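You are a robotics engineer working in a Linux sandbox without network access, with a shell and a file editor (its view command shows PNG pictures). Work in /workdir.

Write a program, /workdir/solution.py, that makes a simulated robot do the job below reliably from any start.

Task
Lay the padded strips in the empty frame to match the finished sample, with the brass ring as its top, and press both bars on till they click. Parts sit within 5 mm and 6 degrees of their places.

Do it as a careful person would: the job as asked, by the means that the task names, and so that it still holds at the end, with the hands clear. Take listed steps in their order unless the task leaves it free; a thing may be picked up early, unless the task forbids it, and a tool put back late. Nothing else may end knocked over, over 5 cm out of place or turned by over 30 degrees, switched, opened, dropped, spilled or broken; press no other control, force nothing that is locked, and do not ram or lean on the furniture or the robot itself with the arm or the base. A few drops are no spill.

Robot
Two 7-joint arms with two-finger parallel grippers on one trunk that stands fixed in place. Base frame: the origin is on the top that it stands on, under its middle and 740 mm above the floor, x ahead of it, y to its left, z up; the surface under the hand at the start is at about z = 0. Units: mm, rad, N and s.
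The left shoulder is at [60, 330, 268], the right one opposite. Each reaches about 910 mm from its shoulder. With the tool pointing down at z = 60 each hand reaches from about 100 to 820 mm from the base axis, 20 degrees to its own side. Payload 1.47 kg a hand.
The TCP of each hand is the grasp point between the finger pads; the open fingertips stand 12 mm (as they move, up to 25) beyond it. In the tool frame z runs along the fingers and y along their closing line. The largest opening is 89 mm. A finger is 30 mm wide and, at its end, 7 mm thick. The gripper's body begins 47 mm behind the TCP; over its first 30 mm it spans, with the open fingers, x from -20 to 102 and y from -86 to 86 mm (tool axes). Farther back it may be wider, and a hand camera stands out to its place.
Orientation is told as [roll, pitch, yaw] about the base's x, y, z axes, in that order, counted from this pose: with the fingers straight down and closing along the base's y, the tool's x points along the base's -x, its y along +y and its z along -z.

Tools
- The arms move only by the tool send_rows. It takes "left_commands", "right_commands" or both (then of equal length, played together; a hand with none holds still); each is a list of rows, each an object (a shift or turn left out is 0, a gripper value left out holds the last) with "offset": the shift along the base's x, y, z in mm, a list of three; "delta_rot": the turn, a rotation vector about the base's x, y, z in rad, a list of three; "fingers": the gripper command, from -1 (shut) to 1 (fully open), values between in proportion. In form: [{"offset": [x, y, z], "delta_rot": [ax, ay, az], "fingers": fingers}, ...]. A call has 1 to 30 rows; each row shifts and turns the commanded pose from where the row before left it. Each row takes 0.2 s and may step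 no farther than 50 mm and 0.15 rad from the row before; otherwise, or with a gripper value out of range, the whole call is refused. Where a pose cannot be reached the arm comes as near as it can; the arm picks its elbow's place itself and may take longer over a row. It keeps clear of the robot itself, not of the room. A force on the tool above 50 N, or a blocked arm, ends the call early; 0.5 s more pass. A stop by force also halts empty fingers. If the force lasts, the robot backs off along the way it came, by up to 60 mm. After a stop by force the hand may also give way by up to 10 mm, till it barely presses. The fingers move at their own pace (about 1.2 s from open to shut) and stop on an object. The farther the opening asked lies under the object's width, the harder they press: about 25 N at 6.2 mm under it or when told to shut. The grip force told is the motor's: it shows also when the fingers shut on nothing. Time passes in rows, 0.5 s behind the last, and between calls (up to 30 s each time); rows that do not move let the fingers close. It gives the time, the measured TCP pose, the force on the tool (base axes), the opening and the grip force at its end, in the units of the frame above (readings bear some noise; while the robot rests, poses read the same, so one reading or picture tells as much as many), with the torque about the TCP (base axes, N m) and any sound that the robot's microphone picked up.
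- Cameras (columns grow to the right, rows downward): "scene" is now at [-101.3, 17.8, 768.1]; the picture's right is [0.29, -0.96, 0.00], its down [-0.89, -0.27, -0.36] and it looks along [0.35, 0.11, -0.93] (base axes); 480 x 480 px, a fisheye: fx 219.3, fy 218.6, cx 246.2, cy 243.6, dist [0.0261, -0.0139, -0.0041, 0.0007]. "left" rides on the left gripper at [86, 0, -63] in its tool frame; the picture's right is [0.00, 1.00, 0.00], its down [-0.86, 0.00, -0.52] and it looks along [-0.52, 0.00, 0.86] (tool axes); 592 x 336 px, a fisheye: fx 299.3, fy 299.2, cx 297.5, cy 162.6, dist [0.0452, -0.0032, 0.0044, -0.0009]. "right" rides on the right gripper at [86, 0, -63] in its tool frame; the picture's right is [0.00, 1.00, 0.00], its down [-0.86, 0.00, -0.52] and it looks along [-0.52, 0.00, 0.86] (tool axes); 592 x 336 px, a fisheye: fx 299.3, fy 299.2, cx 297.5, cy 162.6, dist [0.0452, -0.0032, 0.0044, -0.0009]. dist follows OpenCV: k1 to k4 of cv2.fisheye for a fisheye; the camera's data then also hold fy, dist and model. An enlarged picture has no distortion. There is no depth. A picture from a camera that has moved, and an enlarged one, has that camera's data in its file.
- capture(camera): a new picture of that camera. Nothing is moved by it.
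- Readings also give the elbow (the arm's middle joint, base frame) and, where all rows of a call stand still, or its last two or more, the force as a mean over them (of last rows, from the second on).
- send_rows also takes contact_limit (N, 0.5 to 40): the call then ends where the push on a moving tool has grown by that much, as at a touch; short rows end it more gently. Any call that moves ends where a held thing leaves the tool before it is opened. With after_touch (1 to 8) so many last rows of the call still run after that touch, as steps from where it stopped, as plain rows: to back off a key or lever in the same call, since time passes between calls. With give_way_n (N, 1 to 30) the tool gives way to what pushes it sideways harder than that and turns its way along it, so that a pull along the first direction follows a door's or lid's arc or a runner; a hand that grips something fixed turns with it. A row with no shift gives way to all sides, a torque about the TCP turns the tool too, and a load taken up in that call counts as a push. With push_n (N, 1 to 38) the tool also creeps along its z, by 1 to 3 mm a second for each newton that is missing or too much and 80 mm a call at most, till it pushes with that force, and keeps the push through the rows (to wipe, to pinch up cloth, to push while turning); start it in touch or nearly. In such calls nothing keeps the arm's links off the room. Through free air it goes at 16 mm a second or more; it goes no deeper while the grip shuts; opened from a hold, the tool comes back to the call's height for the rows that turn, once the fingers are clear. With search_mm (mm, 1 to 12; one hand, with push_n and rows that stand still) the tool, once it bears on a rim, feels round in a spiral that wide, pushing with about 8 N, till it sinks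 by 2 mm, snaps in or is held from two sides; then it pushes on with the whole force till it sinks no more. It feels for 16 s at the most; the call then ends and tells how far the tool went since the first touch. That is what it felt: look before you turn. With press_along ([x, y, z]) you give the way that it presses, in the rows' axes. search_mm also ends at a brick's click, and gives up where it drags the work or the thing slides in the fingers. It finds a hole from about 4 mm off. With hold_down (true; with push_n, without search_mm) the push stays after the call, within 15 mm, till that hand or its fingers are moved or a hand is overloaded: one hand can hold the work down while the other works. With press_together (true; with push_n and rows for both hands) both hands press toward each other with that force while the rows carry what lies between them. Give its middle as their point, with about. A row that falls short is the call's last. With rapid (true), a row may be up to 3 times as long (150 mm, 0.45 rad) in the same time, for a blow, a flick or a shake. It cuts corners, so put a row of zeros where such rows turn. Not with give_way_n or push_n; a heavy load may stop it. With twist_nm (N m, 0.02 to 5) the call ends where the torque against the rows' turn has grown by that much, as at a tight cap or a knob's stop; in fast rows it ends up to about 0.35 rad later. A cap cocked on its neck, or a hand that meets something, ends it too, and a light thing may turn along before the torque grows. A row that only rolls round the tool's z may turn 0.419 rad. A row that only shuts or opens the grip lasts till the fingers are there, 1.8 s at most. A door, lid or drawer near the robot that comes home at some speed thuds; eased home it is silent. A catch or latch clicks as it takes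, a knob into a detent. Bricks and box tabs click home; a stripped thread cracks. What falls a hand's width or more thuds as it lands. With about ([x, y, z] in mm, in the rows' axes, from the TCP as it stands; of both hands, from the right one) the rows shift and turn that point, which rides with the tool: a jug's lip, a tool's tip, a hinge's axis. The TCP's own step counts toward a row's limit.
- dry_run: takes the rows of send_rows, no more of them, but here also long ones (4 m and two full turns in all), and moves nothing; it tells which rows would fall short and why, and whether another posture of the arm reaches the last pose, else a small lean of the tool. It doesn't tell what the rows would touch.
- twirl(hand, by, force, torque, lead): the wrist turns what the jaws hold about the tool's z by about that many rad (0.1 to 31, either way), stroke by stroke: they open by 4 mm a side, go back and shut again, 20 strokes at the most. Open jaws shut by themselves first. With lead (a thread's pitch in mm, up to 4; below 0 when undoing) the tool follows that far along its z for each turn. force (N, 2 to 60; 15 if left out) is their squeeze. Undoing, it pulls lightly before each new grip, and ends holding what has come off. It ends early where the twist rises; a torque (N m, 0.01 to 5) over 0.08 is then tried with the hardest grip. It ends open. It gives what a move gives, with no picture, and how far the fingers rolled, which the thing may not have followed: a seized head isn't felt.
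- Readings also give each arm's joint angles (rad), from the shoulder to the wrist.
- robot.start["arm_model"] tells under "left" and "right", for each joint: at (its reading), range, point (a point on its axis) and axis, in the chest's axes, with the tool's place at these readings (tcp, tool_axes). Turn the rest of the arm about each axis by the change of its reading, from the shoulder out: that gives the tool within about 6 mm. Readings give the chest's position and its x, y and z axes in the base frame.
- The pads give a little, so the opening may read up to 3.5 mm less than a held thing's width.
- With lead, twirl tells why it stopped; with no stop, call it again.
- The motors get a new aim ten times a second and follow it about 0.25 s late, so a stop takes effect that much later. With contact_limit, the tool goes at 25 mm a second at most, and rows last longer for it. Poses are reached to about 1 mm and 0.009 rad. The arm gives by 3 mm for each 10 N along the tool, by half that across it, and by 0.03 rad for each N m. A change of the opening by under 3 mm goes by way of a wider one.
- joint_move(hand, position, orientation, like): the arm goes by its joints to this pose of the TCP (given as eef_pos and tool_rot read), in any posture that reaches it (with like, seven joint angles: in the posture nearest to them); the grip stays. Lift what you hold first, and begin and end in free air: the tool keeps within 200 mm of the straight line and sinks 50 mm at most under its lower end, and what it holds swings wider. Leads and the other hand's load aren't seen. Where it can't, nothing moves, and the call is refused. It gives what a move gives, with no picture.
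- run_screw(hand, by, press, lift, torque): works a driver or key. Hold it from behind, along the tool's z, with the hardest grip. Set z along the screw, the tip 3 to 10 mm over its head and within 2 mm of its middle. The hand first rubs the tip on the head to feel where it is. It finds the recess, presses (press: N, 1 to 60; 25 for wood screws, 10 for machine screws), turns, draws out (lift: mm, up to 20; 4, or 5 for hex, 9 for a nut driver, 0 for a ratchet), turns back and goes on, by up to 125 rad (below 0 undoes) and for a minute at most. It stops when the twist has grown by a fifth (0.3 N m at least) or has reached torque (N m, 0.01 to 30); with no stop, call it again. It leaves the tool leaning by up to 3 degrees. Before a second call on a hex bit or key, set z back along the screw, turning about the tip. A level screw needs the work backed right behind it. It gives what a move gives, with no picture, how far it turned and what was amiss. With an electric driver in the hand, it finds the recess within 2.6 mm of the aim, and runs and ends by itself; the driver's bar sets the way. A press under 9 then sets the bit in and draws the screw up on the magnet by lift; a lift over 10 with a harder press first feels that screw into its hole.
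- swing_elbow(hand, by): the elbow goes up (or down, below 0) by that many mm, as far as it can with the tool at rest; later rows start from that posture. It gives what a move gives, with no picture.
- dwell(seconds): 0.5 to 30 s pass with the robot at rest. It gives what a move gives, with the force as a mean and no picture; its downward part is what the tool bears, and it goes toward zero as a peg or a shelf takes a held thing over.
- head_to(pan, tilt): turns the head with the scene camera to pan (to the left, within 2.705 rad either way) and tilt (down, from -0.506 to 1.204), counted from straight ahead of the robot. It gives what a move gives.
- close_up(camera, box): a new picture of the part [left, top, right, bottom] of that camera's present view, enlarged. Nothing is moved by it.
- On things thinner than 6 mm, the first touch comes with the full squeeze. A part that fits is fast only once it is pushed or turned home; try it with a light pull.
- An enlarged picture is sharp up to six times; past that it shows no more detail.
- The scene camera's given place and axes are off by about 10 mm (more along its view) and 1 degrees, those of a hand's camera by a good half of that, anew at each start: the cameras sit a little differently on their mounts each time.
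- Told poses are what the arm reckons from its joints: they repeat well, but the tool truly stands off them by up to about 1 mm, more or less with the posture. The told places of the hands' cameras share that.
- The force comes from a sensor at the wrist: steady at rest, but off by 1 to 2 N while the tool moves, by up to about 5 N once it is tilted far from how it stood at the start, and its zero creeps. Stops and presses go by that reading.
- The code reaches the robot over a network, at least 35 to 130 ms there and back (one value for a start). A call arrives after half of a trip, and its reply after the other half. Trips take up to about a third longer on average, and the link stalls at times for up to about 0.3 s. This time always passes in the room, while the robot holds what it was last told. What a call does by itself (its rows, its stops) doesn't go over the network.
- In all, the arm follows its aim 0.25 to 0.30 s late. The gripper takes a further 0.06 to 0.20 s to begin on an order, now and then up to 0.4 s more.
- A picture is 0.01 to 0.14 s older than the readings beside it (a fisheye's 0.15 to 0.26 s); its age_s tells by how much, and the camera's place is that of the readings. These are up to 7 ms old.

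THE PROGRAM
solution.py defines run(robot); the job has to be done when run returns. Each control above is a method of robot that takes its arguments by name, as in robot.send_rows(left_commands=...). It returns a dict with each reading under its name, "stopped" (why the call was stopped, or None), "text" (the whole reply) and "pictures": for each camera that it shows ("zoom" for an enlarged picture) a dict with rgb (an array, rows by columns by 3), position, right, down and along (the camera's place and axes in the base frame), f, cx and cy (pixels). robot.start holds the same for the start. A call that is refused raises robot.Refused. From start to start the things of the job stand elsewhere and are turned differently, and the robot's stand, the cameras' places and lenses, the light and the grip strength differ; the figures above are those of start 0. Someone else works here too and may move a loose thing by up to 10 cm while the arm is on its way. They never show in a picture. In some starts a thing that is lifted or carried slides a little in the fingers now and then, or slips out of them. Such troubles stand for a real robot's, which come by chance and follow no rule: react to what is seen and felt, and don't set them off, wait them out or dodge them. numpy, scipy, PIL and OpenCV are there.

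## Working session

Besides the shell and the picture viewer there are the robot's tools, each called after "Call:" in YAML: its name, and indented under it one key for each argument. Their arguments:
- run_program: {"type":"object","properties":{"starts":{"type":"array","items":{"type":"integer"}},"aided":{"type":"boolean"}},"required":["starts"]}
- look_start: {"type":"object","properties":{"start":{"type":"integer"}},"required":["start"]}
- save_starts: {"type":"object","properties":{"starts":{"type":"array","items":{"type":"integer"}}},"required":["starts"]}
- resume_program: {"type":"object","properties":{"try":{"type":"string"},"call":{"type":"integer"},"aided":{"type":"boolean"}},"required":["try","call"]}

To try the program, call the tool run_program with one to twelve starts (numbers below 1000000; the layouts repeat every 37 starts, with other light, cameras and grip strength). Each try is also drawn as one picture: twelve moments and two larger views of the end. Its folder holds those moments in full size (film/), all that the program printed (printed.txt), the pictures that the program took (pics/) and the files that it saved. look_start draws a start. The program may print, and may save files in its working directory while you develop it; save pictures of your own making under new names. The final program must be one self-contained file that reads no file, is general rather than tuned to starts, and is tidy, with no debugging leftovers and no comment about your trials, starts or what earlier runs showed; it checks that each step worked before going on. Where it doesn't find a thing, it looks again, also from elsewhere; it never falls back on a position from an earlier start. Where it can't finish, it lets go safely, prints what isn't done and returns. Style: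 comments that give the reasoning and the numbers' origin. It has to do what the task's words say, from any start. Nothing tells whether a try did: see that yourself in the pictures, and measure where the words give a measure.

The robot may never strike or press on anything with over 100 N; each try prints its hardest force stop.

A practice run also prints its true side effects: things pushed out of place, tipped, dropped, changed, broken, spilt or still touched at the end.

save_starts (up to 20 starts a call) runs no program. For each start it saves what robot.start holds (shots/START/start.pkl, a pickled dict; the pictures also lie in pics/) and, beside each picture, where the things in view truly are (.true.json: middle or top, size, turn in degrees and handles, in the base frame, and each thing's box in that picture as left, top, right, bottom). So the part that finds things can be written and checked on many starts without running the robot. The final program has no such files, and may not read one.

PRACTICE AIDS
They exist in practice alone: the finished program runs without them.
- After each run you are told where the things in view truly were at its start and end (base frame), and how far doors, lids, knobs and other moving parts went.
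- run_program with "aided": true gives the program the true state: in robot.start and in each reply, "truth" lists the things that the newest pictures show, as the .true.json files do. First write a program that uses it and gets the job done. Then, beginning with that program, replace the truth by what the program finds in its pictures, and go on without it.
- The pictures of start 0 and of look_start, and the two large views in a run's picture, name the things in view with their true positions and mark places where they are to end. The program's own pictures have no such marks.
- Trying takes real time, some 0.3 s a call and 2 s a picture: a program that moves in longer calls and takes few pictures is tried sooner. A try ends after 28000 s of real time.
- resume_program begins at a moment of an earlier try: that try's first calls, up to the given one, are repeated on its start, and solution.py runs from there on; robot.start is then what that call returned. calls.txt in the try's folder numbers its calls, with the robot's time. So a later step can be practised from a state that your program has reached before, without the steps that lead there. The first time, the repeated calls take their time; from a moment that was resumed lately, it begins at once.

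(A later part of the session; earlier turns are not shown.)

```bash
cd /workdir && for s in 261 252 254 255 259 258; do echo == $s; grep -v "^$" runs/055_start$s/printed.txt | grep -v "   way \|locate\|look \|calibrated\|peek\|section" | sed 's/truth=.*//' | cut -c1-160; done
```

```text
== 261
  75 #61 EXPERIMENT the orange piece of 112 mm d=10
  91 #69 fit the orange piece of 112 mm <345.4 -532.1 17.0|-0.000 -0.002 1.523> q=0.97 L=113.50 o=0.90 e=[1 1] 
  98 #73 grip right <344.6 -544.7 44.5|0.002 0.005 1.518> want=[344.8 -544.8 45.3] width=19.60 direct=True skew=False
 110 #79 push right <610.7 -378.8 28.1|0.300 0.000 -1.155> way=[69 1.6 0] cost=11.27
 125 #84   pushed <679.2 -377.6 28.7|0.302 0.000 -1.154> force=[-1.5 -0.7 2.7] went=64.49
 128 #86 AT WALL <707.7 -376.5 9.0|0.000 0.000 1.594> far=719.46 table=<0.0 0.0 0.0|0.000 0.000 0.023>
 137 #93 fit the orange piece of 112 mm <706.1 -375.1 9.0|-0.000 -0.000 1.719> q=0.97 L=111.41 o=0.90 e=[1 1] 
 137 #93 push right <694.3 -309.1 34.2|0.000 -0.450 0.148> way=[-18.8 -77.6 0] cost=4.55
 159 #98   pushed <675.7 -387.5 34.0|-0.002 -0.452 0.152> force=[0.2 -0.1 -0.5] went=76.57
 174 #107 fit the orange piece of 112 mm <712.8 -444.9 9.0|-0.000 -0.000 1.823> q=0.97 L=112.41 o=0.91 e=[1 1] 
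 174 #107 push right <690.1 -373.3 33.7|0.450 0.000 -1.319> way=[9.7 -37.8 0] cost=21.49
 193 #112   pushed <700.2 -411.8 33.5|0.454 0.000 -1.321> force=[-0.3 -0.4 -0.2] went=35.78
 210 #122 fit the orange piece of 112 mm <722.0 -481.0 9.0|0.000 -0.000 1.811> q=0.97 L=111.43 o=0.84 e=[1 1] 
 210 #122 push right <696.6 -410.0 32.8|-0.600 -0.000 1.811> way=[9.3 -37.9 0] cost=40.92
 229 #127   pushed <705.7 -448.2 32.4|-0.597 -0.004 1.810> force=[0.6 -0.3 0.2] went=35.26
 245 #137 fit the orange piece of 112 mm <729.0 -516.4 9.0|-0.000 -0.001 1.785> q=0.97 L=112.86 o=0.88 e=[1 1] 
 245 #137 push right <699.2 -446.1 30.7|-0.450 0.000 1.785> way=[-13.6 -78.7 0] cost=28.78
 265 #142   pushed <684.8 -525.0 30.4|-0.450 0.000 1.787> force=[0.5 0.4 -0.2] went=76.19
 277 #151 fit the orange piece of 112 mm <730.1 -564.1 9.0|-0.000 -0.001 1.765> q=0.96 L=111.60 o=0.90 e=[1 1] 
 277 #151 push right <701.6 -493.2 30.7|-0.450 0.000 1.765> way=[-15.1 -78.4 0] cost=28.80
 297 #156   pushed <685.2 -570.9 30.1|-0.452 0.002 1.768> force=[0.5 -0.2 -0.4] went=75.37
 311 #166 fit the orange piece of 112 mm <730.2 -609.0 9.0|-0.000 -0.000 1.755> q=0.96 L=111.22 o=0.82 e=[1 1] 
 311 #166 push right <702.6 -537.9 30.7|-0.450 0.000 1.755> way=[-16 -78.2 0] cost=28.28
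 331 #171   pushed <686.9 -616.1 30.5|-0.454 -0.002 1.756> force=[0.4 -0.4 0] went=75.76
 343 #180 fit the orange piece of 112 mm <731.1 -651.1 9.0|-0.000 -0.001 1.746> q=0.96 L=111.74 o=0.91 e=[1 1] 
 343 #180 push right <704.1 -579.7 30.7|-0.450 0.000 1.746> way=[-16.6 -78.1 0] cost=28.25
 363 #185   pushed <688.4 -657.5 30.2|-0.451 0.002 1.745> force=[0.6 0.1 0.1] went=75.37
 376 #193 fit the orange piece of 112 mm <731.4 -698.3 9.0|-0.000 -0.000 1.742> q=0.96 L=112.34 o=0.83 e=[1 1] 
 376 #193 push right <704.7 -626.8 30.7|-0.450 0.000 1.742> way=[-16.9 -78 0] cost=27.72
 396 #198   pushed <688.7 -704.4 30.8|-0.450 0.000 1.740> force=[0.4 -0.1 -0.5] went=75.19
 399 #200 RESULT False
 412 #207 push left <434.8 -171.1 34.5|0.000 0.000 -1.571> way=[22 0 0] cost=0.00
 421 #211   pushed <456.4 -171.2 34.5|-0.003 0.000 -1.571> force=[-1.7 0 0.4] went=15.57
 432 #222 FRAME [0 1 0] <0.2 15.8 0.0|0.000 0.000 0.001>
 436 #224 END real=599.61
== 252
  74 #61 EXPERIMENT a bar d=16
  90 #69 fit a bar <463.1 -359.2 17.0|-0.000 0.003 1.572> q=0.93 L=225.00 o=0.87 e=[1 1] 
  97 #73 grip right <463.6 -314.3 42.5|-0.000 -0.003 -1.569> want=[463.1 -314.6 42.6] width=26.00 direct=True skew=False
 109 #79 push right <609.3 -367.4 27.1|0.000 0.000 -0.774> way=[60 0.7 0] cost=4.66
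 119 #83   pushed <668.7 -367.3 27.2|0.000 -0.002 -0.775> force=[-0.3 -0.1 0.1] went=55.45
 122 #85 AT WALL <697.2 -366.4 9.0|0.000 0.000 1.582> far=722.74 table=<0.0 0.0 0.0|0.000 0.000 0.011>
 135 #92 fit a bar <698.4 -368.0 9.0|0.000 0.000 1.568> q=0.90 L=225.00 o=0.85 e=[1 1] 
 135 #92 push right <686.4 -247.6 33.2|0.000 0.850 -2.359> way=[-30.2 -73.9 0] cost=3.55
 159 #97   pushed <656.9 -322.1 32.9|-0.005 0.852 -2.362> force=[0 0 -0.1] went=76.15
 174 #106 fit a bar <701.8 -391.9 9.0|0.000 -0.002 1.587> q=0.90 L=225.00 o=0.81 e=[1 1] 
 174 #106 push right <693.3 -523.6 30.7|0.450 0.000 -1.555> way=[-31.2 73.5 0] cost=-11.26
 200 #111   pushed <660.8 -449.9 30.6|0.448 -0.002 -1.553> force=[0 -0.2 0.2] went=76.49
 214 #120 fit a bar <700.6 -324.8 9.0|-0.000 -0.000 1.475> q=0.91 L=225.00 o=0.72 e=[1 1] 
 214 #120 TROUBLE no hand can get at a bar
 234 #127 fit a bar <700.2 -323.0 12.3|0.144 0.021 1.468> q=0.92 L=225.00 o=0.91 e=[1 1] 
 234 #127 TROUBLE no hand can get at a bar
 253 #134 fit a bar <700.4 -324.6 9.0|0.000 -0.001 1.476> q=0.91 L=225.00 o=0.75 e=[1 1] 
 253 #134 TROUBLE no hand can get at a bar
 272 #141 fit a bar <700.4 -324.2 9.0|0.000 -0.000 1.471> q=0.90 L=225.00 o=0.85 e=[1 1] 
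 272 #141 TROUBLE no hand can get at a bar
 288 #147 fit a bar <700.9 -324.5 9.0|0.000 -0.000 1.473> q=0.90 L=225.00 o=0.86 e=[1 1] 
 288 #147 TROUBLE no hand can get at a bar
 308 #154 fit a bar <700.5 -324.4 9.0|-0.000 -0.000 1.477> q=0.91 L=225.00 o=0.77 e=[1 1] 
 308 #154 TROUBLE no hand can get at a bar
 308 #154 RESULT False
 319 #157 refused <259.9 -125.3 1099.4|-0.688 -0.808 -1.486> <444.2 15.3 360.0|-0.000 0.000 -2.934> q=[5.4 -0.9 1.8 5.7 1.2 5.2 5] to=[7.3 1.4 0 14.9 0 15.1 5.2
 324 #161 push left <449.1 -67.3 33.9|0.000 0.000 -1.515> way=[22 1.2 0] cost=0.00
 340 #168   pushed <470.9 -66.0 34.2|-0.002 -0.001 -1.513> force=[-3.2 -0.3 0.8] went=15.89
 351 #179 FRAME [0 1 0] <-0.4 15.7 0.0|0.000 0.000 0.007>
 356 #181 END real=494.69
== 254
  83 #63 EXPERIMENT the cream piece of 92 mm d=10
  99 #72 fit the cream piece of 92 mm <197.5 270.5 9.0|0.000 0.000 1.552> q=0.83 L=91.44 o=0.88 e=[1 1] 
 105 #75 grip right <197.4 260.5 38.2|0.002 -0.004 -1.590> want=[197.3 260.9 37.5] width=19.50 direct=True skew=False
 118 #82 push left <613.1 -26.5 28.4|-0.300 0.000 0.785> way=[69 -0 0] cost=11.27
 123 #86 refused <259.4 124.3 1099.9|0.339 -0.963 1.940> <364.4 102.5 360.0|0.000 -0.000 1.640> q=[5.6 -0.9 1.8 5.8 0.8 5.1 2] to=[6.4 -3.3 0 19.9 -0 14.7 -8.6]
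 136 #90   pushed <681.9 -26.9 28.4|-0.298 0.003 0.784> force=[0.3 -0.2 0.1] went=64.83
 139 #92 AT WALL <712.3 -26.9 9.0|0.000 0.000 1.571> far=732.50 table=<0.0 0.0 0.0|0.000 0.000 0.000>
 159 #104 fit the cream piece of 92 mm <710.4 -30.7 9.0|-0.000 0.000 1.322> q=0.87 L=91.77 o=0.91 e=[1 1] 
 159 #104 push left <690.2 -92.7 34.0|0.450 0.000 -1.820> way=[9.6 37.8 0] cost=17.61
 179 #109   pushed <700.4 -55.2 33.6|0.449 0.002 -1.817> force=[0.6 0.3 0] went=34.83
 199 #121 fit the cream piece of 92 mm <718.6 4.4 9.0|-0.000 -0.000 1.351> q=0.82 L=91.36 o=0.84 e=[1 1] 
 199 #121 push right <691.2 -56.1 30.3|-0.850 0.000 1.351> way=[8.5 38.1 0] cost=30.30
 220 #126   pushed <698.3 -18.1 30.0|-0.850 -0.005 1.353> force=[-0.5 -0.6 0.1] went=34.65
 236 #136 refused <450.5 8.1 360.5|0.002 0.002 -2.766> <259.0 124.7 1100.1|0.864 -0.588 1.213> q=[6.5 1 0.4 15.4 -0 15 10.7] to=[8 -1 0 6 0 5 8.5]
 247 #144 refused <451.2 1.2 359.7|0.003 -0.002 -0.869> <259.1 -125.1 1099.9|0.977 -0.266 2.547> q=[6.7 1.3 0.4 15.1 -0.1 15 -15.7] to=[8 -1 0 6 0 5 -12.5]
 256 #150 fit the cream piece of 92 mm <726.7 40.2 9.0|-0.000 0.001 1.349> q=0.77 L=91.42 o=0.80 e=[1 1] 
 256 #150 TROUBLE no hand can get at the cream piece of 92 mm
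 282 #162 fit the cream piece of 92 mm <726.8 39.8 9.0|-0.000 0.001 1.356> q=0.77 L=89.05 o=0.93 e=[1 1] 
 282 #162 TROUBLE no hand can get at the cream piece of 92 mm
 307 #172 fit the cream piece of 92 mm <725.9 38.0 11.7|-1.576 -0.039 1.377> q=0.75 L=87.19 o=0.73 e=[1 1] 
 310 #175 fit the cream piece of 92 mm <726.1 39.9 9.0|-0.000 0.000 1.358> q=0.75 L=89.86 o=0.58 e=[1 1] 
 310 #175 TROUBLE no hand can get at the cream piece of 92 mm
 325 #181 fit the cream piece of 92 mm <726.7 40.2 9.0|-0.000 0.001 1.354> q=0.73 L=90.01 o=0.81 e=[1 1] 
 325 #181 TROUBLE no hand can get at the cream piece of 92 mm
 354 #193 fit the cream piece of 92 mm <726.0 39.0 9.0|-0.000 0.001 1.373> q=0.77 L=91.04 o=0.81 e=[1 1] 
 354 #193 TROUBLE no hand can get at the cream piece of 92 mm
 367 #196 refused <259.8 125.0 1100.4|0.988 -0.213 0.904> <458.8 18.8 360.0|0.000 0.000 -2.404> q=[6.4 -0.9 1.2 5.7 0.8 5.2 12.9] to=[6.6 1 0 15.4 -0 15 14]
 394 #212 fit the cream piece of 92 mm <726.6 40.7 9.0|-0.000 0.001 1.357> q=0.76 L=89.41 o=0.45 e=[1 1] 
 394 #212 TROUBLE no hand can get at the cream piece of 92 mm
 394 #212 RESULT False
 410 #218 push left <450.6 235.9 33.9|0.000 0.000 -1.547> way=[22 0.5 0] cost=0.00
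 414 #221 refused <410.9 89.0 361.0|0.004 0.005 -1.967> <259.1 -125.1 1099.9|0.352 -0.958 -2.764> q=[9 2.6 -0.3 13.4 0.1 15.4 -3] to=[8 -1 0 6 0 5 -2.4]
 426 #227   pushed <471.9 235.9 33.4|-0.004 0.000 -1.550> force=[-2.9 -0.7 1.6] went=15.25
 438 #238 FRAME [0 1 0] <0.8 14.8 0.0|0.000 0.000 0.001>
 443 #240 END real=587.46
== 255
  75 #61 EXPERIMENT the cream piece of 92 mm d=24
  91 #69 fit the cream piece of 92 mm <385.7 2.2 17.0|0.000 -0.001 3.089> q=0.88 L=92.93 o=0.89 e=[1 1] 
  98 #72 grip right <385.8 2.4 45.4|0.002 -0.002 3.086> want=[385.7 2.2 45.1] width=19.50 direct=True skew=False
 113 #79 push right <622.1 -401.4 26.9|0.000 0.000 0.770> way=[55 -0.9 0] cost=3.66
 123 #83   pushed <677.3 -402.5 26.5|0.002 0.000 0.772> force=[-0.3 0.1 0.2] went=51.18
 126 #85 AT WALL <702.9 -402.6 9.0|0.000 0.000 1.555> far=742.88 table=<0.0 0.0 0.0|0.000 0.000 -0.016>
 134 #91 fit the cream piece of 92 mm <702.0 -404.1 9.0|-0.000 0.000 1.498> q=0.86 L=90.19 o=0.79 e=[1 1] 
 134 #91 push right <700.2 -349.8 33.0|0.000 0.850 -2.429> way=[-35.3 -71.6 0] cost=1.24
 153 #96   pushed <692.9 -363.1 33.0|0.002 0.850 -2.424> force=[-0.1 0.6 -0.1] went=11.15
 169 #105 fit the cream piece of 92 mm <700.0 -418.2 9.0|-0.000 -0.001 1.538> q=0.87 L=91.49 o=0.41 e=[1 1] 
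 169 #105 push right <693.7 -483.1 30.6|-0.450 0.000 1.538> way=[-27.5 75 0] cost=-13.30
 191 #110   pushed <665.3 -410.0 30.2|-0.450 0.000 1.534> force=[-0.1 0.1 0] went=74.40
 204 #119 fit the cream piece of 92 mm <701.0 -359.2 9.0|0.000 0.000 1.418> q=0.87 L=90.02 o=0.80 e=[1 1] 
 217 #125 grip right <683.3 -405.5 29.7|-0.004 0.854 -2.327> want=[683.4 -404.3 28.8] width=23.70 direct=False skew=True
 219 #126 RESULT True
 219 #126 set down [620 -450 4.3] <600.3 -497.5 29.9|0.000 0.850 -1.963> way=0
 230 #130 down <600.2 -497.8 30.3|-0.005 0.852 -1.965> want=[600.3 -497.5 29.9] force=[-0.5 0.1 0.9]
 238 #136 refused <259.4 125.5 1099.8|0.929 -0.449 1.083> <420.8 -70.7 360.0|0.000 -0.000 -2.955> q=[7.6 -1 0.2 6 0.2 5 10.2] to=[8.4 2.3 0 13.7 0 15.4 10.2]
 243 #140 push left <352.5 -90.3 33.5|0.000 0.000 -1.518> way=[-1.2 22 0] cost=0.00
 252 #144   pushed <351.5 -69.6 33.6|0.002 -0.003 -1.520> force=[0.2 -3.4 -1] went=14.75
 257 #149 FRAME [-1 -0 -0] <-15.2 -0.3 0.0|0.000 0.000 -0.003>
 262 #151 END real=353.65
== 259
  79 #61 EXPERIMENT the cream piece of 92 mm d=24
  79 #62 refused <258.7 124.4 1099.7|0.933 -0.454 1.086> <324.4 56.9 360.0|-0.000 0.000 -2.922> q=[7.5 -0.9 0.4 5.9 0.1 5.1 10.2] to=[8 -3.3 0 19.9 -0 14.8 10.2
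  95 #69 fit the cream piece of 92 mm <169.0 534.7 9.0|0.000 -0.000 1.505> q=0.79 L=123.65 o=0.51 e=[1 1] 
  99 #72 fit the cream piece of 92 mm <168.5 526.3 9.0|-0.000 0.000 1.505> q=0.78 L=140.93 o=0.50 e=[1 1] 
  99 #72 TROUBLE what was taken for the cream piece of 92 mm is 141 mm long
 124 #85 fit the cream piece of 92 mm <297.6 553.8 17.0|0.000 -0.000 2.466> q=0.45 L=91.00 o=0.49 e=[1 1] 
 124 #85 TROUBLE the views of the cream piece of 92 mm don't agree
 136 #93 fit the cream piece of 92 mm <436.7 544.4 17.0|-0.000 0.000 1.568> q=0.71 L=131.75 o=0.61 e=[-1 1] 
 141 #96 fit the cream piece of 92 mm <436.7 545.2 17.0|-0.000 0.000 1.568> q=0.71 L=135.27 o=0.58 e=[1 1] 
 141 #96 TROUBLE what was taken for the cream piece of 92 mm is 135 mm long
 161 #109 fit the cream piece of 92 mm <264.4 495.6 17.0|0.000 -0.000 2.445> q=0.89 L=93.38 o=0.91 e=[1 1] 
 169 #112 grip left <264.6 495.3 46.1|-0.002 0.000 -0.695> want=[264.4 495.6 45.6] width=19.60 direct=True skew=False
 182 #118 push left <621.6 478.3 27.4|0.000 0.000 0.781> way=[55 -0.3 0] cost=3.66
 196 #123   pushed <675.7 478.3 26.2|-0.002 0.002 0.786> force=[0 0.2 0] went=50.15
 199 #125 AT WALL <701.3 477.9 9.0|0.000 0.000 1.566> far=733.84 table=<0.0 0.0 0.0|0.000 0.000 -0.005>
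 207 #131 fit the cream piece of 92 mm <701.5 477.6 9.0|-0.000 0.000 1.501> q=0.83 L=91.46 o=0.80 e=[1 1] 
 207 #131 push left <684.6 417.4 27.4|0.850 0.000 -2.033> way=[-24.8 75.9 0] cost=-0.85
 229 #136   pushed <660.0 493.3 26.8|0.850 0.005 -2.031> force=[-0.8 0.8 0.9] went=75.76
 245 #145 fit the cream piece of 92 mm <708.9 521.2 9.0|-0.000 -0.001 1.424> q=0.84 L=90.34 o=0.76 e=[1 1] 
 245 #145 push left <695.1 457.6 31.0|0.450 0.000 -1.717> way=[-18.9 77.6 0] cost=-12.35
 266 #150   pushed <676.8 536.3 30.5|0.452 0.000 -1.718> force=[-0.3 0.7 0.7] went=76.84
 282 #160 fit the cream piece of 92 mm <715.9 590.5 9.0|-0.000 -0.000 1.286> q=0.86 L=91.28 o=0.83 e=[1 1] 
 282 #160 push left <693.5 529.4 34.0|0.450 0.000 -1.855> way=[11 37.4 0] cost=19.02
 301 #165   pushed <705.1 566.1 33.4|0.449 -0.004 -1.855> force=[-0.4 0.9 0.8] went=34.52
 318 #175 fit the cream piece of 92 mm <725.7 622.8 9.0|-0.000 -0.000 1.302> q=0.81 L=91.90 o=0.80 e=[1 1] 
 318 #175 push left <695.2 563.8 30.4|0.850 0.000 -1.840> way=[10.4 37.6 0] cost=36.07
 337 #180   pushed <704.4 602.4 30.5|0.848 0.002 -1.838> force=[-0.9 0.5 3] went=35.70
 356 #190 fit the cream piece of 92 mm <731.4 658.6 9.0|-0.000 0.000 1.367> q=0.79 L=91.80 o=0.84 e=[1 1] 
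 356 #190 push left <704.2 597.8 31.0|0.450 0.000 -1.774> way=[-14.4 78.5 0] cost=27.43
 377 #195   pushed <689.7 676.4 29.9|0.447 0.002 -1.778> force=[-0.5 0.7 0.5] went=75.93
 390 #203 fit the cream piece of 92 mm <731.5 704.3 9.0|-0.000 -0.001 1.368> q=0.79 L=90.99 o=0.78 e=[1 1] 
 390 #203 push left <704.3 643.5 31.0|0.450 0.000 -1.773> way=[-14.5 78.5 0] cost=27.06
 410 #208   pushed <689.7 722.3 30.6|0.450 0.002 -1.771> force=[-0.3 0.9 0.7] went=76.14
 426 #218 fit the cream piece of 92 mm <731.7 747.0 9.0|-0.000 -0.000 1.376> q=0.77 L=91.90 o=0.84 e=[1 1] 
 426 #218 push left <705.1 686.0 31.0|-0.450 0.000 1.376> way=[-15.1 78.4 0] cost=26.62
 444 #222   pushed <688.9 764.3 30.5|-0.450 0.004 1.375> force=[-0.3 0.7 0.6] went=75.90
 462 #231 fit the cream piece of 92 mm <731.3 790.6 9.0|-0.000 -0.000 1.362> q=0.79 L=92.82 o=0.82 e=[1 1] 
 462 #231 push left <707.9 723.6 31.0|-0.450 0.000 1.755> way=[-14 78.6 0] cost=37.60
 481 #236   pushed <693.6 801.9 31.1|-0.447 0.002 1.753> force=[-0.4 0.7 0.6] went=75.57
 484 #238 RESULT False
 497 #245 push left <340.5 300.8 33.9|0.000 0.000 -1.585> way=[0.3 22 0] cost=0.00
 506 #249   pushed <340.7 307.7 33.0|-0.002 -0.002 -1.581> force=[0.1 0 0] went=0.93
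 511 #254 FRAME [-1 -0 -0] <-4.6 0.2 0.0|0.000 0.000 -0.001>
 516 #256 END real=655.36
== 258
  80 #61 EXPERIMENT the pink piece of 112 mm d=24
  98 #69 fit the pink piece of 112 mm <293.9 675.6 17.8|0.116 0.122 1.755> q=0.96 L=112.96 o=0.84 e=[1 1] 
 107 #75 grip left <297.2 678.8 46.7|-0.117 -0.122 -1.384> want=[296.6 679.6 46.1] width=18.40 direct=True skew=False
 108 #76 TROUBLE the fingers shut to 18.4 mm on the pink piece of 112 mm
 120 #84 fit the pink piece of 112 mm <294.4 675.2 17.4|0.092 0.126 1.759> q=0.94 L=111.45 o=0.94 e=[1 1] 
 126 #87 grip left <296.7 679.5 45.4|-0.091 -0.131 -1.386> want=[296.3 679.3 45.7] width=19.60 direct=True skew=False
 139 #93 push left <613.3 517.2 27.4|0.000 0.000 0.793> way=[55 0.4 0] cost=3.66
 153 #98   pushed <668.1 516.6 28.3|0.002 -0.002 0.794> force=[-0.4 -0.6 0.3] went=50.78
 156 #100 AT WALL <693.6 517.8 9.0|0.000 0.000 1.579> far=731.89 table=<0.0 0.0 0.0|0.000 0.000 0.008>
 163 #106 fit the pink piece of 112 mm <693.6 518.3 9.0|-0.000 0.001 1.524> q=0.97 L=110.73 o=0.83 e=[1 1] 
```

```bash
cd /workdir && ls && cat build.sh final.sh && wc -l src/*.py src_v11/*.py && diff -r src_v11 src | head -400
```

```text
__pycache__
b0.py
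b1.py
b2.py
b3.py
b4.py
bars.pkl
bm.py
build.sh
c.sh
cases.pkl
dev.py
e1.py
e2.py
e3.py
e4.py
e5.py
e6.py
e7.py
e8.py
e9.py
ed.py
ends.py
f1.py
f2.py
f3.py
f4.py
f5.py
f6.py
f7.py
f8.py
f9.py
faces.pkl
fake.py
final.sh
geo.py
h1.py
hover.pkl
j1.py
j2.py
j3.py
j4.py
j5.py
j6.py
j7.py
j8.py
k1.py
k2.py
k3.py
k4.pkl
k4.py
k5.py
k6.py
k7.py
k8.py
k9.py
lg.sh
lib.py
m1.py
m2.py
m3.py
m4.py
m5.py
m6.py
m6b.py
m7.py
m8.py
m9.py
mk.py
n1.py
n10.py
n2.pkl
n2.py
n3.py
n4.pkl
n4.py
n5.py
n6.py
n7.py
n8.pkl
n8.py
n9.py
off.py
pics
pn.py
r1.py
r2.py
r3.py
r_drag.py
r_wall.py
res.sh
runs
sh.py
sheet.py
shots
solution.py
src
src_v1
src_v10
src_v11
src_v2
src_v3
src_v4
src_v5
src_v6
src_v7
src_v8
src_v9
start0
t1.py
t10.py
t11.py
t12.py
t13.py
t14.py
t15.py
t16.py
t17.py
t18.py
t19.py
t2.py
t20.py
t21.py
t22.py
t3.py
t4.py
t5.py
t6.py
t7.py
t8.py
t9.py
t_arm.py
t_chart.py
t_col.py
t_col2.py
t_frame.py
t_keys.py
t_mask.py
tst.py
u1.py
u2.py
v
x1.py
x2.py
x3.py
x4.py
x5.py
x6.py
x7.py
x8.py
x9.py
xp.py
#!/bin/sh
cat src/[a-y]_*.py src/z_debug.py > lib.py
cat lib.py "$1" > solution.py
#!/bin/sh
cat src/[a-y]_*.py | grep -v '^\s*\(note\|dump\|peek\|save\)(' > ${1:-solution.py}
python3 -m py_compile ${1:-solution.py}
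   237 src/a_base.py
   355 src/b_arm.py
   537 src/c_see.py
   297 src/d_chart.py
  1218 src/e_job.py
    12 src/f_run.py
    87 src/z_debug.py
   237 src_v11/a_base.py
   355 src_v11/b_arm.py
   537 src_v11/c_see.py
   297 src_v11/d_chart.py
  1185 src_v11/e_job.py
    12 src_v11/f_run.py
    87 src_v11/z_debug.py
  5453 total
diff -r src_v11/e_job.py src/e_job.py
30a31,35
>     @property
>     def lost(self):
>         """Whether the part has left the fingers; one taken askew may have just turned square."""
>         return self.arm.opening < (STEM if self.slid else self.width) - 5
> 
60c65
<         self.parts, self.ready = [], False
---
>         self.parts, self.easel, self.ready = [], [], False
112d116
<         # Walls border the table behind and at the right, a cabinet its far part at the left.
113a118,120
>         self.easel = [(self.sample, (-118, -125, -200), (118, 145, 8)),
>                       (foot, (-105, -75, 0), (105, 150, 35))]
>         # Walls border the table behind and at the right, a cabinet its far part at the left.
116,118c123
<                              (table, (250, left, -1e3), (3e3, 3e3, 3e3)),
<                              (self.sample, (-118, -125, -200), (118, 145, 8)),
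<                              (foot, (-105, -75, 0), (105, 150, 35))]
---
>                              (table, (250, left, -1e3), (3e3, 3e3, 3e3)), *self.easel]
632c637
<         The fingers go down gap mm behind that point.
---
>         The fingers go down gap mm behind the side that this point is on.
634,641c639,651
<         options, yaws = [], np.arange(8) * np.pi / 4
<         for (point, way, cost), yaw, lean in itertools.product(pushes, yaws, LEANS):
<             R = turn(Z, yaw) @ turn(Y, lean) @ DOWN
<             # The shut fingertips measure 30 by 14 mm.
<             tips = box_points((-15, -7, fingertip(0)), (15, 7, fingertip(0))) @ R.T
<             back = unit(way) * ((tips @ unit(way)).max() + gap)
<             options.append((level @ Pose(point - back - Z * tips[:, 2].min(), R),
<                             level.R @ (way + gap * unit(way)), cost + 10 * abs(lean)))
---
>         options, leans = [], [(Z, 0), *itertools.product((X, Y), LEANS[1:])]
>         for yaw, (axis, lean) in itertools.product(np.arange(16) * np.pi / 8, leans):
>             R = turn(Z, yaw) @ turn(axis, lean) @ DOWN
>             # The shut fingertips measure 30 by 14 mm, and their last 9 mm may touch the thing.
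>             tips = box_points((-15, -7, fingertip(0) - 9), (15, 7, fingertip(0))) @ R.T
>             lowest = tips[tips[:, 2] < tips[:, 2].min() + 1].mean(0)
>             for point, way, cost in pushes:
>                 ahead = unit(way).round()
>                 leading = tips[np.argmax(tips @ (ahead - Z / 100))] - lowest
>                 start = Pose(point - lowest - ahead * (leading @ ahead + gap), R)
>                 # If the corner that leads is a high one, it rides up on the thing and jams it.
>                 options.append((level @ start, level.R @ (way + gap * ahead),
>                                 cost + 10 * abs(lean) + 2 * leading[2]))
646c656
<         poses = [*starts, *(s.shifted(Z * 45) for s in starts), *map(Pose.shifted, starts, ways)]
---
>         poses = [*(lifted(s, 45) for s in starts), *starts, *map(Pose.shifted, starts, ways)]
649,650c659,663
<             gaps = arm.feasible(poses, 0)[1].reshape(3, -1).min(0)
<             ranked += [(costs[i] - min(gaps[i], 10) / 2, i, arm) for i in np.flatnonzero(gaps > 0)]
---
>             # Where it goes slowly and stops at a touch, the hand can do with 7 mm less margin.
>             above, *below = arm.feasible(poses, 0)[1].reshape(3, -1)
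>             gaps = np.minimum(above, np.min(below, 0) + 7)
>             ranked += [(costs[i] + np.interp(gaps[i], (0, 7, 17), (20, 5, 0)), i, arm)
>                        for i in np.flatnonzero((gaps > 0) & np.isfinite(costs))]
658c671
<         arm.travel(start.shifted(Z * 45))
---
>         arm.travel(lifted(start, 45))
662c675,677
<         arm.move(arm.aim.shifted(-4 * unit(way)), arm.aim.shifted(Z * 50 - 4 * unit(way)))
---
>         note("  pushed", arm.pose, force=arm.force, went=went)
>         back = arm.aim.shifted(-4 * unit(way))
>         arm.move(back, lifted(back, 45), lifted(back, 45).shifted(Z * 15))
667c682
<         """Pushes a part that can't be gripped by 35 mm toward more room."""
---
>         """Pushes a part that can't be gripped toward more room, where a hand can get at it."""
671,674d685
<         spots = [(X, 0), (-X, 0), *itertools.product((Y, -Y), (-0.7, 0, 0.7))]
<         pushes = [((X * at - way) * half, 35 * way,
<                    -np.minimum(self.chart.at(room, level(outline + 35 * way)), 25).mean())
<                   for way, at in spots]
677,678c688,711
<         # A strip slides at under 1 N; more means that it has met something.
<         part.pose = part.pose.shifted(self.push(part, level, pushes, 4, 3.0))
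---
> 
>         def cost_of(shift, swing=0.0):
>             after = level @ Pose.flat(*shift, swing)
>             now, then = (np.insert(pose(outline), 3, 0, axis=1) for pose in (level, after))
>             # A corner may graze a wall, but the easel is so light that it would be pushed along.
>             if (box_gaps(then, self.easel) < min(0, box_gaps(now, self.easel))
>                     or box_gaps(then, self.furniture) < min(0, box_gaps(now, self.furniture)) - 13):
>                 return np.inf
>             stuck = self.best_grasp(part, after @ level.inv() @ part.pose) is None
>             return 20 * stuck - np.minimum(self.chart.at(room, after(outline)), 25).mean()
> 
>         pushes = []
>         for way in (X, -X, Y, -Y):
>             cost = cost_of(35 * way)
>             pushes += [((X * at - way) * half, 35 * way, cost)
>                        for at in ((-0.7, 0, 0.7) if way[1] else (0,))]
>         # Close along a wall no finger gets behind it. But an end that is pushed aslant, within
>         # the pads' friction of about 0.5, goes with the fingers and swings out.
>         for way, out in itertools.product((X, -X), (Y, -Y)):
>             cost = cost_of(70 * way + 15 * out, -way[0] * out[1] * np.arctan2(15, half[0])) + 3
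>             pushes += [((out * at - way) * half - 3 * Z, 70 * way + 30 * out, cost + 5 * at)
>                        for at in (0, 0.5, 1)]
>         # A strip slides at under 1 N, and the sensor is off by up to 2 N on the move.
>         part.pose = part.pose.shifted(self.push(part, level, pushes, 4, 5.0))
752c785
<         if grasp.arm.opening < grasp.width - 5:
---
>         if grasp.lost:
1137c1170
<             if grasp.arm.opening < grasp.width - 5:
---
>             if grasp.lost:
diff -r src_v11/z_debug.py src/z_debug.py
85c85
<     if 'truth' in arm.robot.start:
---
>     if 'truth' in arm.robot.start and part:
```

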